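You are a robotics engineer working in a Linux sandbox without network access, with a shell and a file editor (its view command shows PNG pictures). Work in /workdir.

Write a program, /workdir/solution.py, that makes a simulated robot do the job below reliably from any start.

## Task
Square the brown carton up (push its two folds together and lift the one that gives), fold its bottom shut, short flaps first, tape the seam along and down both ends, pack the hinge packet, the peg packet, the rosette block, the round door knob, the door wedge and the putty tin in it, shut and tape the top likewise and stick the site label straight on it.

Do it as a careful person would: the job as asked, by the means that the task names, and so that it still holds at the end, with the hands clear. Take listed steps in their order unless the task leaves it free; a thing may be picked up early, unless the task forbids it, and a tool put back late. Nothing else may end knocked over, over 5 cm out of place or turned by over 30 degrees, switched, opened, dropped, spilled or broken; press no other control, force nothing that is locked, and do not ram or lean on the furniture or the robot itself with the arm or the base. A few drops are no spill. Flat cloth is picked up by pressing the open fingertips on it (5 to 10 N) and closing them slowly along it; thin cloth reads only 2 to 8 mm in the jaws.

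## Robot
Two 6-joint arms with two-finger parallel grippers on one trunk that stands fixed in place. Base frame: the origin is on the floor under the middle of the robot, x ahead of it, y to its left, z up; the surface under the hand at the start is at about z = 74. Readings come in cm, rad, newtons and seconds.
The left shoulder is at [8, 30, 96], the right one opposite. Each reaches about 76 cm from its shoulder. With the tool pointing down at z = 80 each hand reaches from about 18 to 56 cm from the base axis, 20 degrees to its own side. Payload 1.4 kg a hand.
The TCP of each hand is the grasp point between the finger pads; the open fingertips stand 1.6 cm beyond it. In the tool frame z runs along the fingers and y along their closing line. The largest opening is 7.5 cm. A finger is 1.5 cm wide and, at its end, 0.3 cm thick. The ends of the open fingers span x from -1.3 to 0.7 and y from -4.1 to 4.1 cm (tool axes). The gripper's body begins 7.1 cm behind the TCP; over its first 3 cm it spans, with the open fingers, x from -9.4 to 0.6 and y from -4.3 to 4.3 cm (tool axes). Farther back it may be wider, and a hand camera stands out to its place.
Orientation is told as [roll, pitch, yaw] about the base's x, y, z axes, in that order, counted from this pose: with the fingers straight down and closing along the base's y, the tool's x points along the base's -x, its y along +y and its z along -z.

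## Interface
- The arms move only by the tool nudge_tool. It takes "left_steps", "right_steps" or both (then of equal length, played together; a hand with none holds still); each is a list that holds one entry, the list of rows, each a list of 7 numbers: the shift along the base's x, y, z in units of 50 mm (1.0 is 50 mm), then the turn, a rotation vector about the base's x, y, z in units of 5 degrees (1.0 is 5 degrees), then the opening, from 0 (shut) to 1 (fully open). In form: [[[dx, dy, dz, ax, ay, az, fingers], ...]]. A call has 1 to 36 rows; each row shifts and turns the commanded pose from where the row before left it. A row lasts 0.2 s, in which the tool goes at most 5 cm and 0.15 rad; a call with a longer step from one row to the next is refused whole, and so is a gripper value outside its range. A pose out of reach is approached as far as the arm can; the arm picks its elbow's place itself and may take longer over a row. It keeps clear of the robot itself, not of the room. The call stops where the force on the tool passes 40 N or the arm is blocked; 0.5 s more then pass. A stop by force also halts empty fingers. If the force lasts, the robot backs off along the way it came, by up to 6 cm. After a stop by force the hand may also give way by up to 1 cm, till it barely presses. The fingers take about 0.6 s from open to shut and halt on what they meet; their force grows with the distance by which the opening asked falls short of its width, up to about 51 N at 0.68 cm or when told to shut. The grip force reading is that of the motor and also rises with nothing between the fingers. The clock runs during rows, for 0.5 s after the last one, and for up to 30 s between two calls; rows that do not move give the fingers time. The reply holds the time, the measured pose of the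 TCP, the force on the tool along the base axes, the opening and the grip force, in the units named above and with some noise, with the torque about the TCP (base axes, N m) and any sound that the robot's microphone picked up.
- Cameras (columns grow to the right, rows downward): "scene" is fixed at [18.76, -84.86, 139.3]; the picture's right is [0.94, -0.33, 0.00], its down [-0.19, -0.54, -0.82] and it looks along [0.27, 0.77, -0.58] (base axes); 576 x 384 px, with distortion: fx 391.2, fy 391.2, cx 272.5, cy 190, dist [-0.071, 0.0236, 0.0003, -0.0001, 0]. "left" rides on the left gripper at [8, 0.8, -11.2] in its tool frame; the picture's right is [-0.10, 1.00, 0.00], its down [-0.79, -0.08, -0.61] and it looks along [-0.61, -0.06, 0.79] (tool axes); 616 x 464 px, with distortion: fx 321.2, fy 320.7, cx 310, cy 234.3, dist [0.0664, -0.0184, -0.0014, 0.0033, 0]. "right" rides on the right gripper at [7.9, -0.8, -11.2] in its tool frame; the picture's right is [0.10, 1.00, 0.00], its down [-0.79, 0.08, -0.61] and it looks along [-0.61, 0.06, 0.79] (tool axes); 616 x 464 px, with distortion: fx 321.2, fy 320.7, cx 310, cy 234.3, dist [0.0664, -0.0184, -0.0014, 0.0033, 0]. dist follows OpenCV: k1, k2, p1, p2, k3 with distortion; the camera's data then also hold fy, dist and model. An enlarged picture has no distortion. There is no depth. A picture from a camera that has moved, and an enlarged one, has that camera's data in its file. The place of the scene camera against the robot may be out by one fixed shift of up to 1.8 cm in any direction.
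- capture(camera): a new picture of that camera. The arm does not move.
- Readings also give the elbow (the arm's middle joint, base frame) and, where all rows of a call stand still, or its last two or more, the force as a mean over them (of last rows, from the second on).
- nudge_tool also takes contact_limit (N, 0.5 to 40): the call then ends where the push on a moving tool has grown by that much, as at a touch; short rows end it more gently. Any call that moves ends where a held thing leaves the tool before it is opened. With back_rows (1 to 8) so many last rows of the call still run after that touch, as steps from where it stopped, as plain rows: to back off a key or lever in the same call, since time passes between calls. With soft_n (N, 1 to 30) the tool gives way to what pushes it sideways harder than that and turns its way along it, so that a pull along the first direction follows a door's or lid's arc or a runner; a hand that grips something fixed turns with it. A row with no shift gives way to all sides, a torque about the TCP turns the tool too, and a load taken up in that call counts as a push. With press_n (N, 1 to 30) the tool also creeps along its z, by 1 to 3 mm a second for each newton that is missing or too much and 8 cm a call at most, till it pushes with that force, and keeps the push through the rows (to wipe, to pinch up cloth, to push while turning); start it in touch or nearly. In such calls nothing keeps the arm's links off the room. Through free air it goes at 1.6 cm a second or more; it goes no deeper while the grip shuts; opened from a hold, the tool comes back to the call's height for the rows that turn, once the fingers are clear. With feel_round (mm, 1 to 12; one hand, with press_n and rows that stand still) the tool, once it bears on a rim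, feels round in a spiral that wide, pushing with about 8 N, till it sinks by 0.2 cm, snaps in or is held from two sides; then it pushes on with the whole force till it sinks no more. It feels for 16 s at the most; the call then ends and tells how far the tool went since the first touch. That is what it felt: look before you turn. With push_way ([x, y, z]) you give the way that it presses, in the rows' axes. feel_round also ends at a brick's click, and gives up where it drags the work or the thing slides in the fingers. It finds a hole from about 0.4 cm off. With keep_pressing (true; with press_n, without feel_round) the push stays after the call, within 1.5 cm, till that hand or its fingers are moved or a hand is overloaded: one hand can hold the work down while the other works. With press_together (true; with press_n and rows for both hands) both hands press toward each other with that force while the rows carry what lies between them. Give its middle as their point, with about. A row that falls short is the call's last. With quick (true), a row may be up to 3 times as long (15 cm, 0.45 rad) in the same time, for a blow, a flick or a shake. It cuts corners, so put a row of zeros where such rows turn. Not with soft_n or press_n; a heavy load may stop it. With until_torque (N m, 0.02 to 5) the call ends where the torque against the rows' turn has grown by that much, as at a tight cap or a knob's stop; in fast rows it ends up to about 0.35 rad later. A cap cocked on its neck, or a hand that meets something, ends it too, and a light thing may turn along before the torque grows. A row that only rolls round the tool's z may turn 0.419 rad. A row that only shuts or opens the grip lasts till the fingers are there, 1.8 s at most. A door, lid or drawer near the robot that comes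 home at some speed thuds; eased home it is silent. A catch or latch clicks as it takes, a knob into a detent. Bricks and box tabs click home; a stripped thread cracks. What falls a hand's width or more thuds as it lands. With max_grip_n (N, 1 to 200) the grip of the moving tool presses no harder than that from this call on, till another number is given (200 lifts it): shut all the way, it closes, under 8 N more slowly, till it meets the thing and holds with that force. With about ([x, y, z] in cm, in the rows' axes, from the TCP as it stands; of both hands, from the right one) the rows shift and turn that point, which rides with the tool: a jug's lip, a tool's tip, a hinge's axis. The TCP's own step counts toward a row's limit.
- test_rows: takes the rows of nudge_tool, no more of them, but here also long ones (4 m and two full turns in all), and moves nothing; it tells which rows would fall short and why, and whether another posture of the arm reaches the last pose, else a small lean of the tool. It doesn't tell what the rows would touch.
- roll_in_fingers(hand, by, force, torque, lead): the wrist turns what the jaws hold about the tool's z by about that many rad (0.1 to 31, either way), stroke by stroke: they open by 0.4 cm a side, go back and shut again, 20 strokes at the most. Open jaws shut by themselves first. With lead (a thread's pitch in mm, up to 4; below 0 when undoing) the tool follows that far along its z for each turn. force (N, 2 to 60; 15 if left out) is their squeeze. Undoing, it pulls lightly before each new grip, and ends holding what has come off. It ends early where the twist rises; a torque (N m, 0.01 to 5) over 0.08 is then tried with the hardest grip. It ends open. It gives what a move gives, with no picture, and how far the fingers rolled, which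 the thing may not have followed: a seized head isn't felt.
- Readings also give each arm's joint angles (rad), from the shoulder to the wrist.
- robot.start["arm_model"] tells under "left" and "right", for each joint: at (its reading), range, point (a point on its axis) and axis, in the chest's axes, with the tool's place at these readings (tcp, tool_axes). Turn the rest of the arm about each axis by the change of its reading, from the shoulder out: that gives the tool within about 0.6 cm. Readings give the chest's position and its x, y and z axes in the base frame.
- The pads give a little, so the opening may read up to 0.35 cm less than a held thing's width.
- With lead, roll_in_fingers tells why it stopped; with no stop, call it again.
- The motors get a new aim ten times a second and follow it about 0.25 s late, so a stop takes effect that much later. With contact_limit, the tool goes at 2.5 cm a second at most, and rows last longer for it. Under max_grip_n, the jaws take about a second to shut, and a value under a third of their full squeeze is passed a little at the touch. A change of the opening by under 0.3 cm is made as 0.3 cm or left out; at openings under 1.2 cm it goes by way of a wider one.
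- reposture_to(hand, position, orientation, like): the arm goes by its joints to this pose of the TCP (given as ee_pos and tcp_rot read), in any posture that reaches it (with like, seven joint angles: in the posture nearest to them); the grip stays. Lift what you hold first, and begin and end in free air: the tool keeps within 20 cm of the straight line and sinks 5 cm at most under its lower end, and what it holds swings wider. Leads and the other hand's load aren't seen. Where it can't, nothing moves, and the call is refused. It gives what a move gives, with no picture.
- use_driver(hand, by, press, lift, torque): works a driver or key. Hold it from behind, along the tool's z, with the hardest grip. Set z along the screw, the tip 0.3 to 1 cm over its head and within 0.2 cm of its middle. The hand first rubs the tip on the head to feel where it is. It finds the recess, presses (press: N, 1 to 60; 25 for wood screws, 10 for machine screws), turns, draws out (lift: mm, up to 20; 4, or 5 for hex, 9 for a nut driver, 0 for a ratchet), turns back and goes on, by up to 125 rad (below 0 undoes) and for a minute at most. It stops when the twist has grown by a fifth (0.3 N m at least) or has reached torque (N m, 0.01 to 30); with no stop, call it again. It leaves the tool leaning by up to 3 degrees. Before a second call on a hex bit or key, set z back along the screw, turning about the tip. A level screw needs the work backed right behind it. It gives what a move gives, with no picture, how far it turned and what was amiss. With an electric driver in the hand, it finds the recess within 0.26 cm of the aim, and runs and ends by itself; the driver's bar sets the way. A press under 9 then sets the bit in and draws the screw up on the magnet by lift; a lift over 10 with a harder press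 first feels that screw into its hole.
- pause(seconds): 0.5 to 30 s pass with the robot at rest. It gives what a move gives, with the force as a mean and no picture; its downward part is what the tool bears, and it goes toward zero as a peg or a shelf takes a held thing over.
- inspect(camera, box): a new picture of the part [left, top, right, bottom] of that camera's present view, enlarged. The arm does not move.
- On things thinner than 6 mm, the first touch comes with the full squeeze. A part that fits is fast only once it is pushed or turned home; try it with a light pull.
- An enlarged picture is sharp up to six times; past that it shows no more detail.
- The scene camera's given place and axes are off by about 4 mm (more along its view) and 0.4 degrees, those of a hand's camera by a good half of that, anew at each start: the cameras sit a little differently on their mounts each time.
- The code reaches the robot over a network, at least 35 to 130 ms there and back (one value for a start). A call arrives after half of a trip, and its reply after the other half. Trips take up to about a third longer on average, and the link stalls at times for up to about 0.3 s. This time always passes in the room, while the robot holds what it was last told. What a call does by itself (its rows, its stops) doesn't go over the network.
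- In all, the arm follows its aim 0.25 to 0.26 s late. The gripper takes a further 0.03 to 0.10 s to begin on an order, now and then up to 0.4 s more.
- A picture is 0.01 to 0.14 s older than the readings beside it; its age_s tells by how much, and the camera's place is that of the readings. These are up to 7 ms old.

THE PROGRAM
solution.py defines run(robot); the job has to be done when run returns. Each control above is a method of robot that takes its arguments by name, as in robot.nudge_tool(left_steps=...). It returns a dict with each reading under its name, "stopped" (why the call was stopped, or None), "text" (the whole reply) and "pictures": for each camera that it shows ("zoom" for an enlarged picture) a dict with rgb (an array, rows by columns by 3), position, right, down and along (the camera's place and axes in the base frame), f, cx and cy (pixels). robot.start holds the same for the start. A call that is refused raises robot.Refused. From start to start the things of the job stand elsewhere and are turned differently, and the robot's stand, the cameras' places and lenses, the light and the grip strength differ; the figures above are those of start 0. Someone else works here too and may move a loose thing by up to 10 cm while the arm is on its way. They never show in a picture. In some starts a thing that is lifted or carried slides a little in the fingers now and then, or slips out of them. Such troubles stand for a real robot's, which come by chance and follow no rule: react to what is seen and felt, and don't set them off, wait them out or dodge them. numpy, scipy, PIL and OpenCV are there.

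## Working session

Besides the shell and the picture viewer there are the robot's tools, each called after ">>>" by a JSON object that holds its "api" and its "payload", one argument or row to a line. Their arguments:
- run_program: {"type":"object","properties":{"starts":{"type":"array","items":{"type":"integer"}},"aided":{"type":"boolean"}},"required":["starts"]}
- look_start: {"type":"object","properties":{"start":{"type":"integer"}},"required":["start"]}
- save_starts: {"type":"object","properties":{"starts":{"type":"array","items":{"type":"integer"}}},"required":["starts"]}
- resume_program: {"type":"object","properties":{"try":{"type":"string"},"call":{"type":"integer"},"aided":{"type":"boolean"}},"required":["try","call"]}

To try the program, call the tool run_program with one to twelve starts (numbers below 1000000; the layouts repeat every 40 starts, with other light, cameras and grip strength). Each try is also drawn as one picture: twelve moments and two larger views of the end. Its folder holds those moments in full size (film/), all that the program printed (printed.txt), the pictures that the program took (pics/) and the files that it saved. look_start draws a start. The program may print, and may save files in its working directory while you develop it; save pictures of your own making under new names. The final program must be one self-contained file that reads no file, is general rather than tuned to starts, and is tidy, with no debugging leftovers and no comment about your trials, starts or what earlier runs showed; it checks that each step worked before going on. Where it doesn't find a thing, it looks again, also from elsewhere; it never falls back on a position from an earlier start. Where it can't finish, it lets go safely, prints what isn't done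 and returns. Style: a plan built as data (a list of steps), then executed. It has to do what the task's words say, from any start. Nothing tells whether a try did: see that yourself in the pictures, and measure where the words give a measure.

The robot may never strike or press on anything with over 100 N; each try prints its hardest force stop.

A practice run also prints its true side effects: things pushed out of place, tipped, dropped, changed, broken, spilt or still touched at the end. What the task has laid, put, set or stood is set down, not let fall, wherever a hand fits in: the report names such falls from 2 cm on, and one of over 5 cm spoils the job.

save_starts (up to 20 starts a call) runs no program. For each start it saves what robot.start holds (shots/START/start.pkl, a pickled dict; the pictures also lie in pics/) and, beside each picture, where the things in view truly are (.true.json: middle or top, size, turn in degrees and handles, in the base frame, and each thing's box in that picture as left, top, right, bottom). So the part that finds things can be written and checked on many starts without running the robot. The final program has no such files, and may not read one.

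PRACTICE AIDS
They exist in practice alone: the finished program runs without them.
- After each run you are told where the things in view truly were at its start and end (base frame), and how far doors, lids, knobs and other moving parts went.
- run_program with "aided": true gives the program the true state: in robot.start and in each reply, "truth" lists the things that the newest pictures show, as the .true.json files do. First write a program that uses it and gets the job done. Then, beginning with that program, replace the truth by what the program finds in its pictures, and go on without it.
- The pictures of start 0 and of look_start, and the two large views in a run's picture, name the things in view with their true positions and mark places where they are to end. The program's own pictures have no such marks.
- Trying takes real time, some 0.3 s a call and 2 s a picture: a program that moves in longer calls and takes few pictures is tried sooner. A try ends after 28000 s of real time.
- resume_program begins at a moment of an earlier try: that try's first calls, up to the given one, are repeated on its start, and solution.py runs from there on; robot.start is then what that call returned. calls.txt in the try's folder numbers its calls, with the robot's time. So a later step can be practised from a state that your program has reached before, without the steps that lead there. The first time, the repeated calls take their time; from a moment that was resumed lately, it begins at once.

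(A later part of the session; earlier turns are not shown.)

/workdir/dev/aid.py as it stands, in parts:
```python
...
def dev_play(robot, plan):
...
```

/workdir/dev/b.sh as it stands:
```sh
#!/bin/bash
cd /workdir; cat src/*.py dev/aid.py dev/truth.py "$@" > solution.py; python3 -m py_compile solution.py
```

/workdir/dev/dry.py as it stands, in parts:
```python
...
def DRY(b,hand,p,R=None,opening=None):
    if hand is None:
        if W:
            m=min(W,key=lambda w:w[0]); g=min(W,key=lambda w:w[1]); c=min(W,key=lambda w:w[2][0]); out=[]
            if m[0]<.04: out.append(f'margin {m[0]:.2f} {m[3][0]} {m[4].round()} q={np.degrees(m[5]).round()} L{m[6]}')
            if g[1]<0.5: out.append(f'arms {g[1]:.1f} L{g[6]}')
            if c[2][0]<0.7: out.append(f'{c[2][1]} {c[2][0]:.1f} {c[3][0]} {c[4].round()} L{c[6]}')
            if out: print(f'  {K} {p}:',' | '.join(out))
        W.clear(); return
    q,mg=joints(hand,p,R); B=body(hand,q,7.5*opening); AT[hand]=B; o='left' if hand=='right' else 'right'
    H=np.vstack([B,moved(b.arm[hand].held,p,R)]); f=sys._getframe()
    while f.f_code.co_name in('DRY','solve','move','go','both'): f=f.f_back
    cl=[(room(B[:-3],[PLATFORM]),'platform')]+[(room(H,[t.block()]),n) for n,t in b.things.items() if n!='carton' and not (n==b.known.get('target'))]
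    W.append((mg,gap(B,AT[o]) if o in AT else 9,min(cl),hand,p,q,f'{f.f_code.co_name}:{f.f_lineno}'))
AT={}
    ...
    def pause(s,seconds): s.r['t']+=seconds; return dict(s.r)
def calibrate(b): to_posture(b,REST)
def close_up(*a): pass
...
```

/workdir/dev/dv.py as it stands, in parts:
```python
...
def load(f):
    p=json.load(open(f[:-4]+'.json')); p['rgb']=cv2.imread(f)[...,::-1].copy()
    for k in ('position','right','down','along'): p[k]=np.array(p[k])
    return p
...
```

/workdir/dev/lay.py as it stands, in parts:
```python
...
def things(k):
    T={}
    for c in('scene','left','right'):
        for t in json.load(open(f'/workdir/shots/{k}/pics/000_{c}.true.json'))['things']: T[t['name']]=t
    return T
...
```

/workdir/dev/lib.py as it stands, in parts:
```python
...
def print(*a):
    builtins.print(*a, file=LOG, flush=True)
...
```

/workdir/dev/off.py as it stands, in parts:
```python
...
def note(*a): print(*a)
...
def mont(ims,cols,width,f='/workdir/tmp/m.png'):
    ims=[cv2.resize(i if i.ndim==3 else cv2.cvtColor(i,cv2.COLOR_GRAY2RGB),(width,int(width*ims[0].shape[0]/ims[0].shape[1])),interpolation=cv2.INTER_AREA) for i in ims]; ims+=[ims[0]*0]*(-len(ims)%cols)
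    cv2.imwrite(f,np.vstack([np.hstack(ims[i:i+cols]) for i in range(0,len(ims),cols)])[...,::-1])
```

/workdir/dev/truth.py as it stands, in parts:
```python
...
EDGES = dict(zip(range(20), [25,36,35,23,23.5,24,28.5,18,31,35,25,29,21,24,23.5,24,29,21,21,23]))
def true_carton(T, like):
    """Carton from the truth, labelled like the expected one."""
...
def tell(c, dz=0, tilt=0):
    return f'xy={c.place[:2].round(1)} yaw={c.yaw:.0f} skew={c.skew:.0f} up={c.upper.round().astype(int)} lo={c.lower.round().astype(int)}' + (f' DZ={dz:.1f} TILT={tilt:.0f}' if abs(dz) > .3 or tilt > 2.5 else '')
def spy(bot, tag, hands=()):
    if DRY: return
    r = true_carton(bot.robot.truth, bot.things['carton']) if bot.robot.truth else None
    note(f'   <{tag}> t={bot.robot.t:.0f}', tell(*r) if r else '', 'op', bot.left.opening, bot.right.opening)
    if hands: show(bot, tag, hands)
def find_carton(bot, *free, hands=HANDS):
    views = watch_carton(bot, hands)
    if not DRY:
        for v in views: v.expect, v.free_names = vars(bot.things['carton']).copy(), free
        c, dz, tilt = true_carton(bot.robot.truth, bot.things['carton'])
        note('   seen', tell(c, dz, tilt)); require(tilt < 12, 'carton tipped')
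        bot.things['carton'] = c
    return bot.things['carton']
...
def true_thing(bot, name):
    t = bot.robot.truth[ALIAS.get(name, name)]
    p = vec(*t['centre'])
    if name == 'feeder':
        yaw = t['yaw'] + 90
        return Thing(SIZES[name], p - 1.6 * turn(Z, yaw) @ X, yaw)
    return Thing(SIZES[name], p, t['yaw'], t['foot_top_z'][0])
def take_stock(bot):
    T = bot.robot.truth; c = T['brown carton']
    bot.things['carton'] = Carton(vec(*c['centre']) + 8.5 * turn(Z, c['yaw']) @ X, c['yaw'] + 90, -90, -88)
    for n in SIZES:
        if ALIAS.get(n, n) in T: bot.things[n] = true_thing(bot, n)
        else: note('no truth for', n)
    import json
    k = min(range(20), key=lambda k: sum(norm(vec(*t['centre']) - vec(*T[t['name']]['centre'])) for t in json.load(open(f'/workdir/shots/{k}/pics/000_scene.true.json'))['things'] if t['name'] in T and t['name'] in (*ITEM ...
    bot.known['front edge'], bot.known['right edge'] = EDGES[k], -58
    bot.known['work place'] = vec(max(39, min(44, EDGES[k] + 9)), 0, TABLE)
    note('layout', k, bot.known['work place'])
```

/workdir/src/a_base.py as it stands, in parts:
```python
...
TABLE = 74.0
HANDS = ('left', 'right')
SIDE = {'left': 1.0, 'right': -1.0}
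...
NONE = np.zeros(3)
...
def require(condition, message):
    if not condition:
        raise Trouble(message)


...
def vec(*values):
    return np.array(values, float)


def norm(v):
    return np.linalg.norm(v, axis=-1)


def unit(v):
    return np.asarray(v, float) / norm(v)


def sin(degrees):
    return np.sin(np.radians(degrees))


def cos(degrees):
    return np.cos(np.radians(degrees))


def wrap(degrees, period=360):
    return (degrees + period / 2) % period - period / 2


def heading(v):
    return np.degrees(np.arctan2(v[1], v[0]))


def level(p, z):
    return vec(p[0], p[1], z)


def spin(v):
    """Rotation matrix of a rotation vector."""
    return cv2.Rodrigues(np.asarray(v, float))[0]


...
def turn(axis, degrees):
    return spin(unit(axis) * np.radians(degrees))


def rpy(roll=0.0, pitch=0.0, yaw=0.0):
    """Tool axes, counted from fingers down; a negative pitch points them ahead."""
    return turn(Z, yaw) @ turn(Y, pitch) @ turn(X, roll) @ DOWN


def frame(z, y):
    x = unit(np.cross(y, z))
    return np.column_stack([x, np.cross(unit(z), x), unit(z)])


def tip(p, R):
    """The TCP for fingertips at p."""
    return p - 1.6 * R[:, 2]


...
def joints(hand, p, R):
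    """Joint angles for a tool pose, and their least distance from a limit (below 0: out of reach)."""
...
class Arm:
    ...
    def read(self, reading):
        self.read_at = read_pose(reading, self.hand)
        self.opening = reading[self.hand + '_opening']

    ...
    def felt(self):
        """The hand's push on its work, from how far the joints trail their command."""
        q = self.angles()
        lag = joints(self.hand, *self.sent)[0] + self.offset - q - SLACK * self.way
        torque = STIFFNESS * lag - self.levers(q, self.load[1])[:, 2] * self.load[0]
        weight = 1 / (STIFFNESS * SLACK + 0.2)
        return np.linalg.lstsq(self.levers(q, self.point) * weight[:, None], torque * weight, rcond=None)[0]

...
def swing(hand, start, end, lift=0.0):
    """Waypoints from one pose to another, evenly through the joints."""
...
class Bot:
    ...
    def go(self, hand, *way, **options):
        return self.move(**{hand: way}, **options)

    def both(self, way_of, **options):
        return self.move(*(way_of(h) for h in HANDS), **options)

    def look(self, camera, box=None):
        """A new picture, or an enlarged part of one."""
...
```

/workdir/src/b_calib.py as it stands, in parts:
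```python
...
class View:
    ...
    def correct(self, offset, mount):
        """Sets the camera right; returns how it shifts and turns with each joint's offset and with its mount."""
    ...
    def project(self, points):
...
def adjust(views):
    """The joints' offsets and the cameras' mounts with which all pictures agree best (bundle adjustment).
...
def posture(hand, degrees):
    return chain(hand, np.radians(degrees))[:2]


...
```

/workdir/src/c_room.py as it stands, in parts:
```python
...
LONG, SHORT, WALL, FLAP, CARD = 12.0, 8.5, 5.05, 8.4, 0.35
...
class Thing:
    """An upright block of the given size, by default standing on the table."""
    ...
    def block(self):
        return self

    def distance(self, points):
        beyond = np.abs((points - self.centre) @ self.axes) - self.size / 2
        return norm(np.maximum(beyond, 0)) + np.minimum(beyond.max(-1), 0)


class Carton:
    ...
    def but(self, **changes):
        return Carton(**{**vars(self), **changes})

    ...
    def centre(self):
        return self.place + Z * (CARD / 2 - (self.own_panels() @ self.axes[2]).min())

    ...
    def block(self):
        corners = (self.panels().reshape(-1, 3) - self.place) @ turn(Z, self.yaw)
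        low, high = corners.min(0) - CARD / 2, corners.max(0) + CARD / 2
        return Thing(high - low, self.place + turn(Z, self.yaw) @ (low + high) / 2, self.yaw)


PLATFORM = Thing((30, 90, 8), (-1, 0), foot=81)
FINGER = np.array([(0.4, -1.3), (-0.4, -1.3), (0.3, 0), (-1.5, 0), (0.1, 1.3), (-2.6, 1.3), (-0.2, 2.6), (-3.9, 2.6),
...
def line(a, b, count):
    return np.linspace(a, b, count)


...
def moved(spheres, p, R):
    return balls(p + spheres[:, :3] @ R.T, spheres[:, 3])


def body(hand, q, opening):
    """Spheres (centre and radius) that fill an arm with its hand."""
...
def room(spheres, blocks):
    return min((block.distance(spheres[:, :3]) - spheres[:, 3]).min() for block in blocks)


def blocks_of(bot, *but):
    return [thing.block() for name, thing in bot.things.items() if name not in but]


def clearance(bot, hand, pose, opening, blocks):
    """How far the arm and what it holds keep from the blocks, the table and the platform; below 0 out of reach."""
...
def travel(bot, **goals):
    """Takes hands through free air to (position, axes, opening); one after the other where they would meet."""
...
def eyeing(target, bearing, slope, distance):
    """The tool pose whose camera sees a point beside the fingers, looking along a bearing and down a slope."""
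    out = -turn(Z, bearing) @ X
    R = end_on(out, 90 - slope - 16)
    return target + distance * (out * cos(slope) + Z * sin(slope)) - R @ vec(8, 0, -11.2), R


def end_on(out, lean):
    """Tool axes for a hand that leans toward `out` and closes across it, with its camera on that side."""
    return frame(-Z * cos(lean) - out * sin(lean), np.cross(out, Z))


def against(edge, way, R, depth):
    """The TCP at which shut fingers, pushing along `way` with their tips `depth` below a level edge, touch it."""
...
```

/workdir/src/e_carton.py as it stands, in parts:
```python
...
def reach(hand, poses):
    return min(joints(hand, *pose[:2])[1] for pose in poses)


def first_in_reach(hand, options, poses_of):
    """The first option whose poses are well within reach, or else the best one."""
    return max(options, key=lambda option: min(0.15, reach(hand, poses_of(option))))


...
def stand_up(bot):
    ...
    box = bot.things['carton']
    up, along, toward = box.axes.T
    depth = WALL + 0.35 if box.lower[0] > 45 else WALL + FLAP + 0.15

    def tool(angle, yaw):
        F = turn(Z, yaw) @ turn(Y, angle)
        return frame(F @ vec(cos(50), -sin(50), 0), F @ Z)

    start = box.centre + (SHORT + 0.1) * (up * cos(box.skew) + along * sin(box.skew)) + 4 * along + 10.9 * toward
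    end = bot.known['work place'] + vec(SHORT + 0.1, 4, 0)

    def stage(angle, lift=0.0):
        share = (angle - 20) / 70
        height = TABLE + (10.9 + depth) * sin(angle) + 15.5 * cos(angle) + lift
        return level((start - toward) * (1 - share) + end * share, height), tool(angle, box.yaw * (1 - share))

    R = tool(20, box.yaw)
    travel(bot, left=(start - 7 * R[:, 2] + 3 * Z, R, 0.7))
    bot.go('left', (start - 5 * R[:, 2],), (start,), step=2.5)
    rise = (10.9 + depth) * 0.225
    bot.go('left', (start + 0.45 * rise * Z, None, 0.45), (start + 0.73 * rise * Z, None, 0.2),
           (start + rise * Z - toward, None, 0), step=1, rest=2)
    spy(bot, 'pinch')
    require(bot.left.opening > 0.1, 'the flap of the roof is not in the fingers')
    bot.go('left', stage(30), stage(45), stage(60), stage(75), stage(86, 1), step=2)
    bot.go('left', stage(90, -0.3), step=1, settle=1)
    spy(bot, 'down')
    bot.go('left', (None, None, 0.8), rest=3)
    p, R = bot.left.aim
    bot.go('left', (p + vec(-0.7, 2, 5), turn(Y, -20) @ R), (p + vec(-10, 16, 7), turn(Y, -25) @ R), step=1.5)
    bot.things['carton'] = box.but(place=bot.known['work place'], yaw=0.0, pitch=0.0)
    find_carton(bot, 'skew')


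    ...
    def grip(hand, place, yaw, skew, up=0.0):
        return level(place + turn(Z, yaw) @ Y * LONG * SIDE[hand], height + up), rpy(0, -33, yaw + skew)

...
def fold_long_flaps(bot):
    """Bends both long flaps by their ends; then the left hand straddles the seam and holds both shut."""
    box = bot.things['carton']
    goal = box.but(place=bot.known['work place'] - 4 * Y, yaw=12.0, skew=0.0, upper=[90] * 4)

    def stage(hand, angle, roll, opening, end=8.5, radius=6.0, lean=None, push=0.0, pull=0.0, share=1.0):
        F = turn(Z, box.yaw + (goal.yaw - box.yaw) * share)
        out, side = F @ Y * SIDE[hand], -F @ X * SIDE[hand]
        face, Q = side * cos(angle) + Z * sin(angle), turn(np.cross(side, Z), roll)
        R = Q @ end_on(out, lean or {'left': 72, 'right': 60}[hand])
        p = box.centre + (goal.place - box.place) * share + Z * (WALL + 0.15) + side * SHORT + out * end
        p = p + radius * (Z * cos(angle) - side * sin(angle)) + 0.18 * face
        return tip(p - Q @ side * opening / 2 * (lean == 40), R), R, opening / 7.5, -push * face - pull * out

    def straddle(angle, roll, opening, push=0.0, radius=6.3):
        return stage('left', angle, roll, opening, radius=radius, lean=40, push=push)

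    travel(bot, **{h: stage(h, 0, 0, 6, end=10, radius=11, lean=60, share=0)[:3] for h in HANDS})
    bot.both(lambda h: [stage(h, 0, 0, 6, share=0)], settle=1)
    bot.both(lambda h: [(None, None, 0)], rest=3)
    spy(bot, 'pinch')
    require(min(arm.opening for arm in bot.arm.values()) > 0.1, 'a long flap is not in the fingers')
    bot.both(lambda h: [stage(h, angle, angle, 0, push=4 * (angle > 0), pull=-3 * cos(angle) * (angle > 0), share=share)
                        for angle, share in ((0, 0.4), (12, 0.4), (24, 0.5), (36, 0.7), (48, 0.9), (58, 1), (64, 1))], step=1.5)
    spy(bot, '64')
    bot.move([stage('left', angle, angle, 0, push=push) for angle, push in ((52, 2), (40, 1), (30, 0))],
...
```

```bash
cd /workdir; cat > src/f_turn.py <<'E'


# ---------------------------------------------------------------- turning the carton

def swivel(bot, half, lever, first, degrees, place):
    """Turns the shut carton on the table: two fingers push opposite walls, each near one end of its wall."""
    box = bot.things['carton']
    top = box.centre[2] + WALL + CARD

    def stage(hand, share, push=0.0, away=0.0, up=0.0):
        out = turn(Z, first + degrees * share) @ X * SIDE[hand]
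        edge = box.place + (place - box.place) * share + out * (half + CARD / 2 + away)
        edge = level(edge + np.cross(Z, out) * lever * np.sign(degrees), top + up)
        offset = edge - vec(6, 30 * SIDE[hand], top)
        R = rpy(0, -np.clip(1.6 * (norm(offset) - 38), 15, 32), heading(offset))
        return against(edge, -out, R, 2.5), R, 0, -push * out

    travel(bot, **{h: stage(h, 0, away=1.6, up=5)[:3] for h in HANDS})
    bot.both(lambda h: [stage(h, 0, away=1.6), stage(h, 0)], step=2)
    count = int(abs(degrees) / 10) + 1
    bot.both(lambda h: [stage(h, share, 1.5) for share in line(0, 1, count + 1)[1:]], step=1.5, rest=1)
    spy(bot, 'swivel')
    bot.both(lambda h: [stage(h, 1, away=1.5), stage(h, 1, away=2, up=5)], step=2)
    bot.things['carton'] = box.but(place=place, yaw=wrap(box.yaw + degrees, 180) if abs(first + degrees - 90) < 45 and half == LONG
                                   else box.yaw + degrees)
    return find_carton(bot)


def turn_round(bot):
    """Turns the carton end for end."""
    place, yaw = taping_place(bot)
    box = bot.things['carton']
    box = swivel(bot, SHORT, 8, box.yaw, 100 - box.yaw, place)
    box = swivel(bot, LONG, 5.5, box.yaw - 90, yaw + 180 - box.yaw, place)
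    require(abs(box.yaw - yaw) < 14 and norm(box.place - place) < 5, 'the carton has not turned round')


def clasp(bot, tilt, degrees, place, yaw, depth=0.0, force=8.0):
    """Takes the carton between both open hands by its end walls, turns it about its length and sets it down."""
    box = bot.things['carton']
    goal = box.but(place=place, yaw=yaw, pitch=box.pitch + degrees)

    def stage(hand, share, push=0.0, away=0.0, up=0.0):
        now = box.but(place=box.place + (place - box.place) * share, yaw=box.yaw + (yaw - box.yaw) * share,
                      pitch=box.pitch + degrees * share)
        out, F = now.axes[:, 1] * SIDE[hand], turn(Z, now.yaw) @ turn(Y, tilt + degrees * share)
        R = frame(F @ X * cos(52) - out * sin(52), np.cross(F @ X, out))
        return tip(now.centre + out * (LONG + CARD + away) - F @ X * depth + Z * up, R), R, 0.8, -push * out

    lift = 1.0 if degrees else 0.0
    travel(bot, **{h: stage(h, 0, away=3, up=2)[:3] for h in HANDS})
    bot.both(lambda h: [stage(h, 0, away=1)], settle=1)
    bot.both(lambda h: [stage(h, 0), stage(h, 0, force)], step=0.6)
    spy(bot, 'clasp')
    bot.both(lambda h: [stage(h, share, force, up=lift) for share in line(0, 1, 10)], step=1.5)
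    spy(bot, 'turned')
    bot.both(lambda h: [stage(h, 1, force, up=-0.2), stage(h, 1), stage(h, 1, away=1.5)], step=0.6)
    bot.both(lambda h: [stage(h, 1, away=3, up=3)])
    bot.things['carton'] = goal


def lay_over(bot):
    """Lays the carton on a long wall, with its open end toward the robot."""
    clasp(bot, 18, 90, vec(max(44, bot.known['work place'][0]), 0, TABLE), 0.0)
    box = bot.things['carton']
    bot.things['carton'] = box.but(pitch=-90.0, upper=box.lower, lower=box.upper)
    find_carton(bot)
E
cat > src/g_tape.py <<'E'


# ---------------------------------------------------------------- the tape gun

ROLLER, HANDLE, ROLL = vec(14.15, -5.05, 0), vec(-7, -1.7, 0.1), vec(3.4, 0.8, 0)
AHEAD, REVERSED = rpy(0, -35, 0), rpy(0, 0, 180)
GUN = np.array([(u, -1.7, 0, 1.9) for u in (-13.8, -11, -8, -5)]
               + [(*(ROLL + 2.8 * turn(Z, angle) @ X), 3.0) for angle in range(0, 360, 60)]
               + [(10, -3, 0, 2.9), (14.15, -5, 1.5, 1.4), (14.15, -5, -1.5, 1.4)])


def hold_of(gun, grip, up=0.0):
    return gun.centre + gun.axes @ HANDLE + up * Z, gun.axes @ grip


def taping_place(bot):
    return bot.known['work place'] + TAPE_Y * Y, TAPE_YAW


TAPE_Y, TAPE_YAW = -4, 8.0


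def parking_place(bot):
    """A free place where the gun lies across the right arm, so that the hand can take it either way round."""
    place, yaw = taping_place(bot)
    flat = bot.things['carton'].block()
    fixed = [bot.things['feeder'], Thing((30, 34, 27), place + 2 * Y)]
    lying = fixed + [Thing(flat.size + vec(0, 4, 0), flat.centre, flat.yaw)]
    choices = []
    for radius in range(18, 49, 2):
        for bearing in range(-80, 40, 4):
            for across in (-110, -100, -90, -80, -70, 70, 80, 90, 100, 110):
                axes = turn(Z, bearing + across)
                gun = Thing(SIZES['gun'], vec(6, -30, 0) + turn(Z, bearing) @ X * radius - axes @ HANDLE, bearing + across)
                spheres = moved(GUN, gun.centre, axes)
                on_table = min(spheres[4:, 0].min() - bot.known['front edge'], spheres[4:, 1].min() - bot.known['right edge'])
                choices.append((min(room(spheres, lying), on_table + 1, 5.0), gun))
    best = (-np.inf, None)
    for free, gun in sorted(choices, key=lambda c: (-c[0], norm(c[1].centre - bot.things['gun'].centre))):
        if free <= best[0]:
            break
        poses = [hold_of(gun, grip, up) for grip in (AHEAD, REVERSED) for up in (0, 9)]
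        hands = [fixed[0], Thing((17.4, 24.4, 19.2), place, yaw)]
        if reach('right', poses) > 0.08:
            free = min(free, *(2 + room(body('right', joints('right', *pose)[0], 5), hands) for pose in poses[::2]))
            best = max(best, (free, gun), key=lambda choice: choice[0])
    require(best[0] > 0.5, 'there is no room to lay the tape gun by')
    note('park', best[0], best[1].centre, best[1].yaw)
    return best[1]


def take_gun(bot, grip):
    gun, arm = find_gun(bot), bot.right
    p, R = hold_of(gun, grip)
    travel(bot, right=(p - 4 * R[:, 2] + 4 * Z, R, 0.7))
    bot.known['target'] = 'gun'
    bot.go('right', (p - 3.5 * R[:, 2],), settle=1)
    bot.go('right', (p,), step=1, settle=1)
    bot.go('right', (None, None, 0), rest=4)
    require(1.5 < arm.opening < 2.9, 'the handle of the tape gun is not in the fingers')
    p, R = arm.pose()
    shift, axes = R.T @ (gun.centre - p), grip.T
    shift[1] = -(axes @ HANDLE)[1]
    bot.known['gun in hand'] = shift, axes
    arm.held, arm.load, arm.point = moved(GUN, shift, axes), (4.5, shift + axes @ X), shift + axes @ ROLLER
    del bot.things['gun']
    spy_gun(bot, 'taken')
    bot.go('right', (arm.aim[0] + 9 * Z,), step=2)
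    spy_gun(bot, 'lifted')


def gun_pose(bot, point, at, axes):
    """The tool pose that brings a point of the held gun to a place, with the gun's axes as given."""
    shift, held = bot.known['gun in hand']
    R = axes @ held.T
    return at - axes @ point - R @ shift, R


def lay_gun(bot, gun):
    arm = bot.right
    p, R = gun_pose(bot, NONE, gun.centre, gun.axes)
    travel(bot, right=(p + 9 * Z, R, 0))
    bot.go('right', (p + 3 * Z,), settle=1)
    spy_gun(bot, 'over')
    bot.go('right', (p,), step=0.6, rest=1)
    arm.held, arm.load, arm.point = np.zeros((0, 4)), (0.0, NONE), 1.2 * Z
    bot.go('right', (None, None, 0.7), rest=3)
    bot.go('right', (p - 5 * R[:, 2] + 2 * Z,))
    bot.things['gun'] = gun
    spy_gun(bot, 'laid')


def park_gun(bot):
    bot.known['home of the gun'], bot.known['parking place'] = bot.things['gun'], parking_place(bot)
    take_gun(bot, AHEAD)
    lay_gun(bot, bot.known['parking place'])


def return_gun(bot):
    home = bot.known['home of the gun']
    take_gun(bot, AHEAD)
    lay_gun(bot, home)
    gun = find_gun(bot)
    require(norm(gun.centre - home.centre) < 4 and abs(wrap(gun.yaw - home.yaw)) < 20, 'the tape gun is not back in its place')


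def hold_down(bot):
    """The left hand presses on both long flaps, near the left end of the seam."""
    box = bot.things['carton']
    R = end_on(box.axes[:, 1], 40)
    p = tip(box.centre + 8.5 * box.axes[:, 1] + (WALL + CARD) * Z, R)
    travel(bot, left=(p + 4 * Z, R, 0.65))
    bot.go('left', (p + Z,), (p,), (None, None, None, -16 * Z), step=1)


def tape_seam(bot):
    """One strip: up the right end wall, along the whole seam and over the far edge, where it is cut."""
    take_gun(bot, REVERSED)
    box = bot.things['carton']
    top, along = box.centre + (WALL + CARD) * Z, box.axes[:, 1]

    def stage(y, z, lean, push=NONE):
        u, v = along * sin(lean) - Z * cos(lean), -along * cos(lean) - Z * sin(lean)
        return *gun_pose(bot, ROLLER, top + y * along + z * Z, np.column_stack([u, v, np.cross(u, v)])), 0, push

    travel(bot, right=stage(-18, -3, 8)[:3])
    bot.go('right', stage(-15, -5.5, 8), step=1.5, settle=1)
    spy_gun(bot, 'near')
    bot.heard = ''
    bot.go('right', stage(-13.4, -5.5, 8), stage(-13.4, -5.5, 8, 5.5 * along), step=0.5, rest=2)
    spy_gun(bot, 'touch')
    bot.go('right', stage(-13.4, -0.5, 8, 5.5 * along), stage(-13.4, 1, 8, 2 * along), stage(-12.2, 1.6, 5, along),
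           stage(-11.5, 1.3, 0, -2 * Z), stage(-11, 1.2, 0, -8 * Z), stage(-1, 1.2, 0, along - 8 * Z), step=0.8)
    spy_gun(bot, 'top')
    require(DRY or 'rip' in bot.heard, 'no tape has come off the roll')
    p, R = bot.left.aim
    bot.go('left', (None, None, None, NONE), (p + 3 * Z,), step=1)
    bot.go('left', (p + 5 * Z + 10 * along,), *swing('left', (p + 5 * Z + 10 * along, R), posture('left', ASIDE), 3), step=4.5)
    bot.go('right', stage(11.5, 1.2, -10, along - 7 * Z), stage(12.5, 1.2, -12), step=1)
    spy_gun(bot, 'end')
    bot.heard = ''
    for y, z, lean in ((16, 0.5, -15), (16, -3, -15), (16, -4.5, -10), (16.3, -4.3, -3), (16.6, -3.8, 4), (17, -3, 11)):
        bot.go('right', stage(y, z, lean), step=1)
        spy_gun(bot, 'cut')
        if 'snap' in bot.heard:
            break
    require(DRY or 'snap' in bot.heard, 'the tape is not cut')
    bot.go('right', stage(17, 5, -5), stage(-12, 7, 0), step=4)
    lay_gun(bot, bot.known['parking place'])
    find_carton(bot, 'long flaps')


ASIDE = (-50, -15, 115, 65, 90, -20)
E
cat >> dev/truth.py <<'E'
def watch_gun(bot):
    gun = bot.things['gun']
    off = gun.centre - vec(6, -30, 0)
    options = [eyeing(gun.centre, heading(off) + d, slope, 36) for slope in (60, 70, 50, 80) for d in (0, 25, -25)]
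    pose = max(options, key=lambda pose: min(2, clearance(bot, 'right', pose, 7.5, blocks_of(bot))) + min(0.1, joints('right', *pose)[1]))
    travel(bot, right=(*pose, 1))
    return [bot.look('right'), close_up(bot, gun.centre, 16)]
def find_gun(bot):
    views = watch_gun(bot)
    if not DRY:
        for v in views: v.expect = vars(bot.things['gun']).copy()
        bot.things['gun'] = true_thing(bot, 'gun')
    return bot.things['gun']
def spy_gun(bot, tag):
    if DRY or 'blue tape gun' not in bot.robot.truth: return
    g = bot.robot.truth['blue tape gun']; c = vec(*g['centre']); fresh = '' if 'blue tape gun' in bot.robot.fresh else 'STALE'
    if 'gun' in bot.things: return note(f'   <{tag}>', fresh, 'off', (c - bot.things['gun'].centre).round(1), 'yaw', wrap(g['yaw'] - bot.things['gun'].yaw), 'tilt', g['tilt'])
    p, R = bot.right.pose(); shift, axes = bot.known['gun in hand']; G = R @ axes; o = p + R @ shift
    d = vec(*g['handles'][0]) - c; r = np.cross(unit(G @ vec(-9.3, -1.74, 0)), unit(d)); true = c + spin(r) @ G @ ROLLER
    box = bot.things['carton']; top = box.centre + (WALL + CARD) * Z; t = true_carton(bot.robot.truth, box)
    note(f'   <{tag}> t={bot.robot.t:.0f}', fresh, 'centre err', (G.T @ (c - o)).round(1), 'rot', np.degrees(G.T @ r).round(), *(('roller', (box.axes.T @ (true - top)).round(1), 'P', bot.right.felt().round(), tell(*t)) if G[2, 0] < -.7 else ()))
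E
sed -i "s/goal = box.but(place=bot.known\['work place'\] - 4 \* Y, yaw=12.0, skew/place, yaw = taping_place(bot)\n    goal = box.but(place=place, yaw=yaw, skew/" src/e_carton.py
cat > dev/x2.py <<'E'
def run(robot): dev_play(robot, [(calibrate,), (take_stock,), (park_gun,), (square_up,), (stand_up,), (true_up,), (fold_short_flaps, 163, 3), (fold_long_flaps,), (tape_seam,), (turn_round,), (hold_down,), (tape_seam,), (lay_over,), (stand_up,), (fold_short_flaps, 155, 30), (fold_long_flaps,), (tape_seam,), (turn_round,), (hold_down,), (tape_seam,), (return_gun,)])
E
time python3 dev/dry.py dev/x2.py 0 1 7; grep park tmp/dry/log.txt
```

```text
FAILED in park_gun the handle of the tape gun is not in the fingers
FAILED in park_gun the handle of the tape gun is not in the fingers
FAILED in park_gun the handle of the tape gun is not in the fingers
t 11
park 3.29 [ 28.07 -39.17  76.9 ] 30
FAILED in 2 park_gun t=10 Trouble('the handle of the tape gun is not in the fingers')  | require:26 < take_gun:1030 < park_gun:1065
park 2.94 [ 38.87 -36.8   76.9 ] 46
FAILED in 2 park_gun t=11 Trouble('the handle of the tape gun is not in the fingers')  | require:26 < take_gun:1030 < park_gun:1065
park 5.0 [ 52.45 -46.59  76.9 ] 42
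FAILED in 2 park_gun t=11 Trouble('the handle of the tape gun is not in the fingers')  | require:26 < take_gun:1030 < park_gun:1065
real	0m2.431s
user	0m2.379s
sys	0m0.106s
```

```bash
cd /workdir; sed -i 's/require(DRY or /require(/' src/*.py; sed -i "s/^def calibrate(b): to_posture(b,REST)/def calibrate(b): to_posture(b,REST)\ndef require(c,m):\n    if not c and any(w in m for w in ('free way','no room','reach')): print('  ',K,'REQ',m,sys._getframe(1).f_lineno,sys._getframe(3).f_code.co_name,sys._getframe(3).f_lineno)/" dev/dry.py
cat >> dev/dry.py <<'E'
E
sed -i "s/f'{f.f_code.co_name}:{f.f_lineno}'/f'{f.f_code.co_name}:{f.f_lineno-f.f_code.co_firstlineno}'+(f'<{f.f_back.f_code.co_name}' if f.f_code.co_name=='travel' else '')/" dev/dry.py
time python3 dev/dry.py dev/x2.py 0 1 7; grep park tmp/dry/log.txt | grep -v ==
```

```text
  0 park_gun: platform 0.5 r [ 20. -46.  83.] Llay_gun:9
  0 tape_seam: platform -1.2 r [ 23. -44.  83.] Ltake_gun:5
  0 turn_round: margin 0.00 l [52.  5. 97.] q=[29. 61. 14. 81. 89. -1.] Ltravel:15<swivel
  0 tape_seam: platform -1.2 r [ 23. -44.  83.] Ltake_gun:5
  0 lay_over: margin -0.22 l [36. 10. 88.] q=[  35.   31.  171. -100.   80.  -78.] Lclasp:14
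  0 stand_up: margin -0.04 l [29.  9. 94.] q=[ 48. -19. 177. -55.  87. -75.] Lstand_up:20
  0 tape_seam: platform -1.2 r [ 23. -44.  83.] Ltake_gun:5
  0 tape_seam: platform -1.2 r [ 23. -44.  83.] Ltake_gun:5
  1 fold_long_flaps: margin -0.20 r [ 52. -11. 104.] q=[  8.  58.  14.  99.  30. -80.] Ltravel:15<fold_long_flaps
  1 turn_round: margin 0.00 l [54.  6. 97.] q=[26. 61. 14. 80. 90. -1.] Ltravel:15<swivel
  1 lay_over: margin -0.03 l [41. 10. 88.] q=[ 28.  30. 161. -89.  73. -79.] Lclasp:14
  1 stand_up: margin -0.04 l [29.  9. 94.] q=[ 48. -19. 177. -55.  87. -75.] Lstand_up:20
  7 square_up: putty tin 0.1 l [38. 37. 75.] Lsquare_up:23
  7 stand_up: margin -0.03 l [24.  5. 94.] q=[ 72. -16. 176. -56. 110. -70.] Lstand_up:20
  7 turn_round: margin 0.00 l [52.  5. 97.] q=[29. 61. 14. 81. 89. -1.] Ltravel:15<swivel
  7 lay_over: margin -0.22 l [36. 10. 88.] q=[  35.   31.  171. -100.   80.  -78.] Lclasp:14 | feeder 0.7 r [ 44. -14.  83.] Lclasp:19
  7 stand_up: margin -0.04 l [29.  9. 94.] q=[ 48. -19. 177. -55.  87. -75.] Lstand_up:20
  7 tape_seam: feeder -0.0 r [ 42. -26. 101.] Ltape_seam:11
  7 tape_seam: feeder -0.0 r [ 42. -26. 101.] Ltape_seam:11
t 616
park 3.29 [ 28.07 -39.17  76.9 ] 30
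park 2.94 [ 38.87 -36.8   76.9 ] 46
park 5.0 [ 52.45 -46.59  76.9 ] 42
real	0m19.653s
user	0m19.412s
sys	0m0.086s
```

```bash
cd /workdir; cat >> dev/off.py <<'E'
def recal(run):
    """survey views of a run, calibrated afresh (cached)"""
    V,D=views(run); f=f'/workdir/runs/{run}/cal.pkl'; V=V[:22]
    if not os.path.exists(f):
        for v in V: v.eye,v.axes=v.given
        found,_=adjust(V[1:]); V[0].correct(None,found['scene'][1]); pickle.dump((found,[(v.eye,v.axes) for v in V]),open(f,'wb'))
    found,P=pickle.load(open(f,'rb'))
    for v,p in zip(V,P): v.eye,v.axes=p; v.arms={h:(q+found[h][0],o) for h,(q,o) in v.arms.items()}
    return V,D
def poly(im,v,P,col=(0,255,0),k=1,closed=True):
    P=np.array(P); Q=np.vstack([np.linspace(a,b,12) for a,b in zip(P,np.roll(P,-1,0))][:None if closed else -1]); px=v.project(Q)*k+(k-1)/2
    for a,b in zip(px,px[1:]):
        if np.isfinite(a+b).all() and abs(a).max()<1e4: cv2.line(im,tuple((a*16).astype(int)),tuple((b*16).astype(int)),col,1,cv2.LINE_AA,4)
def drawblock(im,v,t,col=(0,255,0),k=1):
    C=lambda z:[t.centre+t.axes@(t.size/2*vec(a,b,z)) for a,b in((1,1),(1,-1),(-1,-1),(-1,1))]
    poly(im,v,C(1),col,k); poly(im,v,C(-1),col,k)
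    for a,b in zip(C(1),C(-1)): poly(im,v,[a,b],col,k,False)
E
python3 - <<'E'
import sys; sys.path.insert(0,'dev')
from off import *
ims=[]
for k in (2,7):
    V,D=recal(f'057_start{k}'); v=V[0]; im=cv2.resize(v.rgb,None,fx=2,fy=2,interpolation=cv2.INTER_CUBIC)
    drawblock(im,v,PLATFORM,k=2)
    for h,(q,o) in v.arms.items():
        for b in body(h,q,o):
            c=v.project(b[:3])
            if np.isfinite(c).all(): cv2.circle(im,tuple((c*2).astype(int)),int(2*b[3]*v.lens[0,0]/((b[:3]-v.eye)@v.axes[:,2])),(255,0,0),1)
    ims.append(im[:,350:])
mont(ims,2,800)
E
```

```text
(no output)
```

View /workdir/tmp/m.png

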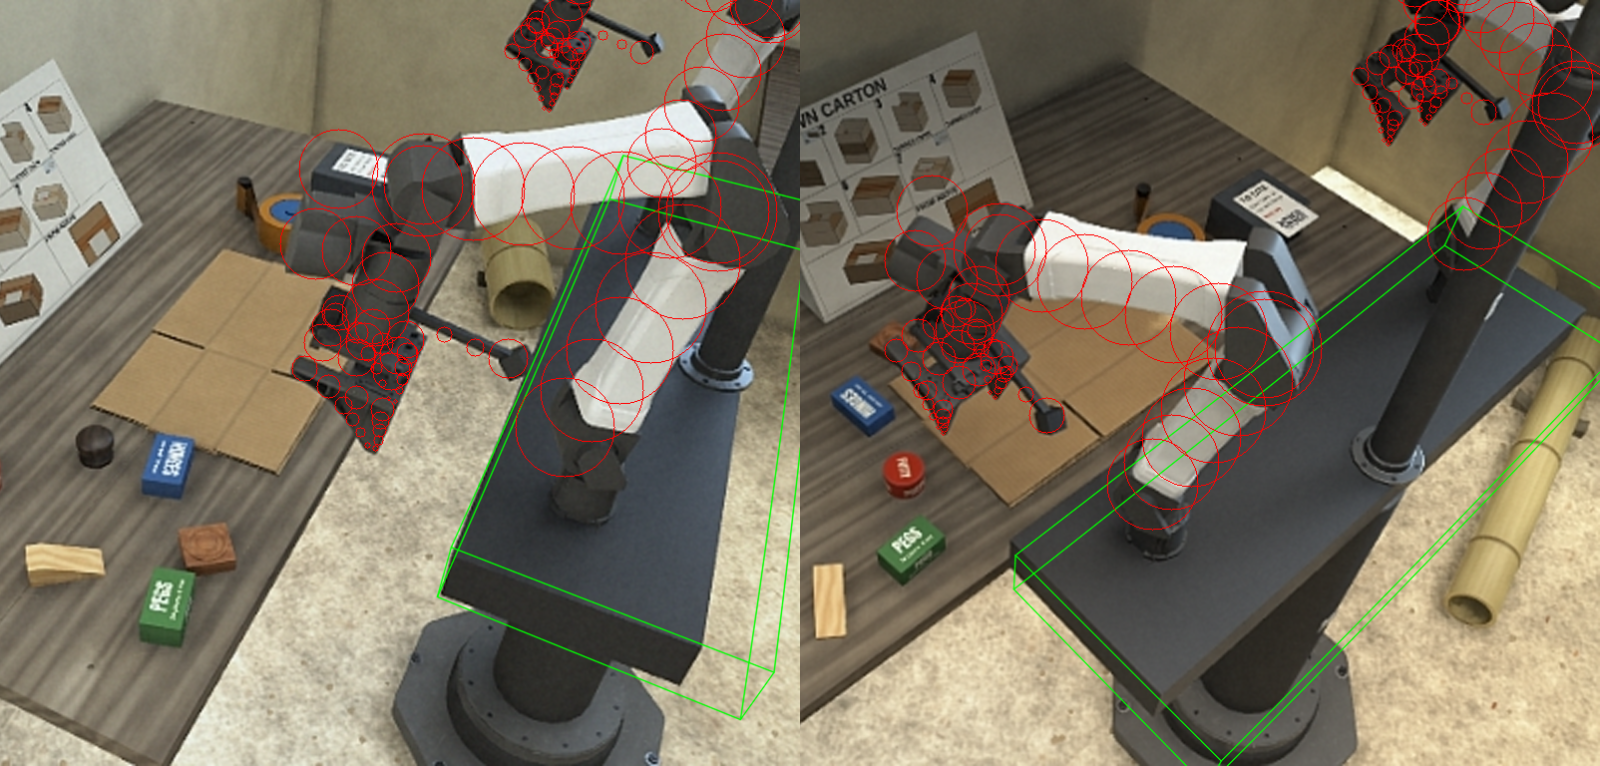

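```bash
cd /workdir; cat > tmp/scan.py <<'E'
import sys; sys.path.insert(0,'/workdir/dev')
from off import *
def plat(h,p,R): return room(body(h,joints(h,p,R)[0],6)[:-3],[PLATFORM])
print('lay_over: tilt,beta -> margin(start at x0), margin(end at x1)')
for beta in (48,55,62):
  for tilt in (15,22,30,38):
    def P(x,z,t,away=0):
        F=turn(Y,t); R=frame(F@X*cos(beta)-Y*sin(beta),np.cross(F@X,Y)); return tip(vec(x,12.3+away,z),R),R
    print(beta,tilt,'start',[round(min(joints('left',*P(x,87.8+u,tilt,a))[1] for a,u in((0,0),(3,2))),2) for x in(39,42,45)],round(plat('left',*P(39,87.8,tilt)),1),'mid',[round(joints('left',*P(x,91,tilt+40))[1],2) for x in(39,42,45)],'end',[round(min(joints('left',*P(x,82.7+u,tilt+90,a))[1] for a,u in((0,0),(3,3))),2) for x in(39,42,45)])
print('long flaps')
for zc in (87.8,79.4):
 for x in (39,42,45,47):
  out=[]
  for y in (-2,-5,-8):
   for yaw in (-8,0,8):
    def st(hand,angle,roll,end=8.5,radius=6.0,lean=None):
        F=turn(Z,yaw); o,side=F@Y*SIDE[hand],-F@X*SIDE[hand]; Q=turn(np.cross(side,Z),roll); R=Q@end_on(o,lean or {'left':72,'right':60}[hand])
        return tip(vec(x,y,zc+5.2)+side*SHORT+o*end+radius*(Z*cos(angle)-side*sin(angle)),R),R
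    L=reach('left',[st('left',a,a) for a in(0,30,64)]+[st('left',28,28,10,10.5),st('left',12,-5,8.5,9.8,40),st('left',90,0,lean=40)])
    R=reach('right',[st('right',a,a) for a in(0,30,45,64)]+[st('right',62,62,13,7)]); R2=reach('right',[st('right',0,0,10,11,60)])
    out.append('%d,%d:%.2f/%.2f/%.2f'%(y,yaw,L,R,R2))
  print(zc,x,*out)
E
python3 tmp/scan.py
```

```text
lay_over: tilt,beta -> margin(start at x0), margin(end at x1)
48 15 start [-0.26, -0.11, 0.0] 1.1 mid [0.54, 0.65, 0.72] end [0.5, 0.42, 0.33]
48 22 start [0.07, 0.18, 0.27] 3.5 mid [0.66, 0.76, 0.74] end [0.34, 0.25, 0.14]
48 30 start [0.14, 0.26, 0.38] 6.4 mid [0.79, 0.77, 0.75] end [0.15, 0.04, -0.11]
48 38 start [0.23, 0.35, 0.46] 9.4 mid [0.77, 0.76, 0.75] end [-0.04, -0.18, -0.45]
55 15 start [-0.25, -0.1, 0.01] 1.6 mid [0.53, 0.64, 0.68] end [0.52, 0.44, 0.36]
55 22 start [0.06, 0.17, 0.26] 3.7 mid [0.64, 0.67, 0.66] end [0.36, 0.27, 0.17]
55 30 start [0.17, 0.29, 0.41] 6.4 mid [0.65, 0.64, 0.64] end [0.18, 0.07, -0.06]
55 38 start [0.24, 0.36, 0.48] 9.1 mid [0.63, 0.62, 0.61] end [-0.01, -0.13, -0.32]
62 15 start [-0.21, -0.07, 0.04] 2.5 mid [0.53, 0.53, 0.52] end [0.43, 0.43, 0.36]
62 22 start [0.07, 0.18, 0.27] 4.3 mid [0.52, 0.52, 0.51] end [0.37, 0.28, 0.18]
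62 30 start [0.21, 0.33, 0.45] 6.6 mid [0.5, 0.5, 0.49] end [0.19, 0.1, -0.02]
62 38 start [0.27, 0.39, 0.47] 9.2 mid [0.49, 0.48, 0.48] end [0.02, -0.09, -0.25]
long flaps
87.8 39 -2,-8:-0.59/0.24/0.46 -2,0:-0.02/0.38/0.15 -2,8:0.10/0.08/-0.40 -5,-8:-0.45/0.25/0.32 -5,0:0.10/0.30/0.00 -5,8:0.15/-0.05/-0.51 -8,-8:-0.20/0.25/0.17 -8,0:0.11/0.15/-0.16 -8,8:0.21/-0.19/-0.61
87.8 42 -2,-8:-0.82/0.34/0.40 -2,0:-0.19/0.33/0.02 -2,8:0.10/-0.17/-0.53 -5,-8:-0.71/0.34/0.26 -5,0:0.10/0.20/-0.15 -5,8:0.13/-0.35/-0.61 -8,-8:-0.51/0.36/0.11 -8,0:0.10/0.05/-0.37 -8,8:0.19/-0.45/-0.71
87.8 45 -2,-8:-1.00/0.45/0.30 -2,0:-0.38/0.19/-0.22 -2,8:0.10/-0.52/-1.06 -5,-8:-0.89/0.45/0.16 -5,0:-0.01/0.04/-0.33 -5,8:0.12/-0.59/-1.13 -8,-8:-0.73/0.32/0.00 -8,0:0.10/-0.14/-0.47 -8,8:0.17/-0.69/-1.23
87.8 47 -2,-8:-1.01/0.51/0.21 -2,0:-0.59/-0.06/-0.57 -2,8:0.10/-0.89/-1.41 -5,-8:-0.91/0.39/0.05 -5,0:-0.20/-0.16/-0.68 -5,8:0.12/-0.96/-1.49 -8,-8:-0.91/0.25/-0.18 -8,0:0.10/-0.26/-0.81 -8,8:0.16/-1.05/-1.58
79.4 39 -2,-8:-0.38/0.09/0.53 -2,0:0.12/0.25/0.49 -2,8:0.10/0.33/0.16 -5,-8:-0.23/0.11/0.50 -5,0:0.10/0.29/0.36 -5,8:0.15/0.14/0.02 -8,-8:0.03/0.14/0.49 -8,0:0.11/0.23/0.21 -8,8:0.21/-0.14/-0.11
79.4 42 -2,-8:-0.59/0.19/0.53 -2,0:0.04/0.35/0.41 -2,8:0.10/0.28/-0.01 -5,-8:-0.47/0.21/0.50 -5,0:0.10/0.40/0.27 -5,8:0.13/0.15/-0.16 -8,-8:-0.25/0.26/0.45 -8,0:0.10/0.27/0.12 -8,8:0.19/-0.08/-0.34
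79.4 45 -2,-8:-0.85/0.28/0.52 -2,0:-0.16/0.43/0.28 -2,8:0.10/0.04/-0.32 -5,-8:-0.74/0.30/0.50 -5,0:0.11/0.41/0.14 -5,8:0.12/-0.14/-0.41 -8,-8:-0.58/0.35/0.39 -8,0:0.10/0.27/-0.02 -8,8:0.17/-0.28/-0.51
79.4 47 -2,-8:-0.86/0.33/0.52 -2,0:-0.33/0.44/0.15 -2,8:0.10/-0.31/-0.70 -5,-8:-0.77/0.36/0.47 -5,0:0.05/0.31/-0.02 -5,8:0.12/-0.38/-0.78 -8,-8:-0.76/0.40/0.33 -8,0:0.10/0.16/-0.25 -8,8:0.16/-0.48/-0.89
```

```bash
cd /workdir; python3 - <<'E'
def sub(f,*pairs):
    s=open(f).read()
    for a,b in zip(pairs[::2],pairs[1::2]):
        assert s.count(a)==1,(f,a,s.count(a)); s=s.replace(a,b)
    open(f,'w').write(s)
open('dev/ed.py','w').write('''def sub(f,*pairs):
    f='/workdir/'+f; s=open(f).read()
    for a,b in zip(pairs[::2],pairs[1::2]):
        assert s.count(a)==1,(f,a,s.count(a)); s=s.replace(a,b)
    open(f,'w').write(s)
def redo(f,name,text):
    """replace a top-level def"""
    import re
    f='/workdir/'+f; s=open(f).read(); m=re.search(r'^(def|class) '+name+r'\\b.*?(?=^\\S|\\Z)',s,re.S|re.M); assert m,name
    tail=s[m.end():]; open(f,'w').write(s[:m.start()]+text.strip('\\n')+('\\n\\n\\n' if tail else '\\n')+tail)
''')
sub('src/c_room.py',"Thing((30, 90, 8), (-1, 0), foot=81)","Thing((24, 88, 8), (2, 0), foot=81.3)")
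sub('src/g_tape.py',"-4, 8.0","-5, 0.0","hands = [fixed[0],","hands = [PLATFORM, fixed[0],",
 "for up in (0, 9)]","for up in (0, 8)]","free = min(free, *(2 + room(body('right', joints('right', *pose)[0], 5), hands) for pose in poses[::2]))",
 "free = min(free, *(1 + room(body('right', joints('right', *pose)[0], 5)[:-3], hands) for pose in poses))",
 "stage(-18, -3, 8)[:3]","stage(-16, 2, 8)[:3]")
sub('src/f_turn.py',"clasp(bot, 18, 90, vec(max(44, bot.known['work place'][0]), 0, TABLE), 0.0)","clasp(bot, 25, 90, vec(max(43, bot.known['work place'][0] - 1), -2, TABLE), 0.0)",
 "-np.clip(1.6 * (norm(offset) - 38), 15, 32)","-np.clip(2 * (norm(offset) - 37), 15, 35) - 1.5 * up")
sub('src/e_carton.py',"stage(h, 0, 0, 6, end=10, radius=11, lean=60, share=0)[:3]","stage(h, 0, 0, 6, end=15, radius=7, lean=72, share=0)[:3]",
 """    start = box.centre + (SHORT + 0.1) * (up * cos(box.skew) + along * sin(box.skew)) + 4 * along + 10.9 * toward
    end = bot.known['work place'] + vec(SHORT + 0.1, 4, 0)
""","""    R = tool(20, box.yaw)
    roof = box.centre + (SHORT + 0.1) * (up * cos(box.skew) + along * sin(box.skew)) + 10.9 * toward
    aside = first_in_reach('left', (4, 2, 0, -2, -4), lambda aside: [(roof + aside * along - 5 * R[:, 2] + Z, R)])
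    start, end = roof + aside * along, bot.known['work place'] + vec(SHORT + 0.1, 4, 0)
""","""    R = tool(20, box.yaw)
    travel(bot, left=(start - 7 * R[:, 2] + 3 * Z, R, 0.7))
    bot.go('left', (start - 5 * R[:, 2],), (start,), step=2.5)
""","""    travel(bot, left=(start - 5.5 * R[:, 2], R, 0.7))
    bot.go('left', (start,), step=2.5)
""","box.but(place=bot.known['work place'], yaw=0.0, pitch=0.0)","box.but(place=bot.known['work place'] + (4 - aside) * Y, yaw=0.0, pitch=0.0)")
sub('dev/truth.py',"min(44, EDGES[k] + 9)","min(45, EDGES[k] + 9)")
E
time python3 dev/dry.py dev/x2.py 0 1 7 3; grep park tmp/dry/log.txt | grep -v ==
```

```text
  0 fold_long_flaps: margin -0.05 r [ 49. -16. 100.] q=[  -1.   42.   59.   90.   18. -102.] Ltravel:15<fold_long_flaps
  0 fold_long_flaps: margin -0.27 l [30. 23. 92.] q=[ -16.   16.  122.   82.   24. -133.] Ltravel:15<fold_long_flaps
  1 fold_long_flaps: margin -0.40 r [ 53. -16. 100.] q=[  -1.   67.   14.  110.   18. -101.] Ltravel:15<fold_long_flaps
  1 fold_long_flaps: margin -0.01 l [36. 21. 92.] q=[  -9.   22.  111.   73.   20. -118.] Ltravel:15<fold_long_flaps
  7 square_up: putty tin 0.1 l [38. 37. 75.] Lsquare_up:23
  7 fold_long_flaps: margin -0.05 r [ 49. -16. 100.] q=[  -1.   42.   59.   90.   18. -102.] Ltravel:15<fold_long_flaps
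  7 lay_over: feeder 0.6 r [ 43. -16.  83.] Lclasp:19
  7 fold_long_flaps: margin -0.27 l [30. 23. 92.] q=[ -16.   16.  122.   82.   24. -133.] Ltravel:15<fold_long_flaps
  7 tape_seam: feeder -0.8 r [ 39. -26. 100.] Ltape_seam:11
  7 tape_seam: feeder -0.8 r [ 39. -26. 100.] Ltape_seam:11
  3 stand_up: margin -0.01 l [ 25.  28. 110.] q=[-10. -23.  97.  88.  58. -60.] Ltravel:15<watch_carton
  3 true_up: arms -0.4 Ltrue_up:12
  3 fold_long_flaps: margin -0.05 r [ 49. -16. 100.] q=[  -1.   42.   59.   90.   18. -102.] Ltravel:15<fold_long_flaps
  3 fold_long_flaps: margin -0.27 l [30. 23. 92.] q=[ -16.   16.  122.   82.   24. -133.] Ltravel:15<fold_long_flaps
t 605
park 3.07 [ 28.65 -39.63  76.9 ] 40
park 2.94 [ 38.87 -36.8   76.9 ] 46
park 5.0 [ 52.45 -46.59  76.9 ] 42
park 5.0 [ 53.68 -36.19  76.9 ] 64
real	0m23.685s
user	0m23.794s
sys	0m0.036s
```

```bash
cd /workdir; python3 - <<'E'
import sys; sys.path.insert(0,'dev')
from ed import *
sub('src/e_carton.py',"stage(h, 0, 0, 6, end=15, radius=7, lean=72, share=0)[:3]","stage(h, 0, -20 * (h == 'right'), 6, end=12, radius=9.5, lean=60, share=0)[:3]",
"place, yaw = taping_place(bot)\n    goal = box.but(place=place, yaw=yaw,","goal = box.but(place=taping_place(bot), yaw=0.0,")
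redo('src/g_tape.py','taping_place','''
def taping_place(bot):
    """A little to the right of the work place, as far as the feeder leaves room for the gun."""
    places = [bot.known['work place'] + y * Y for y in (-5, -4, -3, -2, -1)]
    return max(places, key=lambda place: min(4.0, bot.things['feeder'].distance(place + vec(0, -17.6, 9))))
''')
sub('src/g_tape.py',"TAPE_Y, TAPE_YAW = -5, 0.0\n\n\n","","place, yaw = taping_place(bot)","place = taping_place(bot)","place, yaw)]","place)]")
sub('src/f_turn.py',"place, yaw = taping_place(bot)","place = taping_place(bot)","yaw + 180 - box.yaw","180 - box.yaw","abs(box.yaw - yaw)","abs(box.yaw)")
E
time python3 dev/dry.py dev/x2.py 0 1 7 5; dev/b.sh dev/x2.py
```

```text
  0 fold_long_flaps: margin -0.55 r [ 46. -13. 102.] q=[  6.  62.  14. 119.  29. -84.] Ltravel:15<fold_long_flaps
  1 fold_long_flaps: margin -0.52 r [ 48. -14. 100.] q=[  5.  64.  14. 118.  29. -85.] Ltravel:15<fold_long_flaps
  1 fold_long_flaps: margin -0.20 r [ 52. -10.  94.] q=[  9.  71.  14.  99.  28. -71.] Ltravel:15<fold_long_flaps
  7 square_up: putty tin 0.1 l [38. 37. 75.] Lsquare_up:23
  7 fold_long_flaps: margin -0.55 r [ 46. -13. 102.] q=[  6.  62.  14. 119.  29. -84.] Ltravel:15<fold_long_flaps
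  7 lay_over: feeder 0.6 r [ 43. -16.  83.] Lclasp:19
  5 square_up: margin 0.03 r [48.  4. 85.] q=[ 41.  70.  23.  74. 106.  36.] Lsquare_up:37 | door wedge 0.4 l [46. 41. 75.] Lsquare_up:23
  5 fold_long_flaps: margin -0.55 r [ 46. -13. 102.] q=[  6.  62.  14. 119.  29. -84.] Ltravel:15<fold_long_flaps
  5 lay_over: feeder 0.6 r [ 43. -16.  83.] Lclasp:19
t 623
real	0m24.444s
user	0m24.517s
sys	0m0.032s
```

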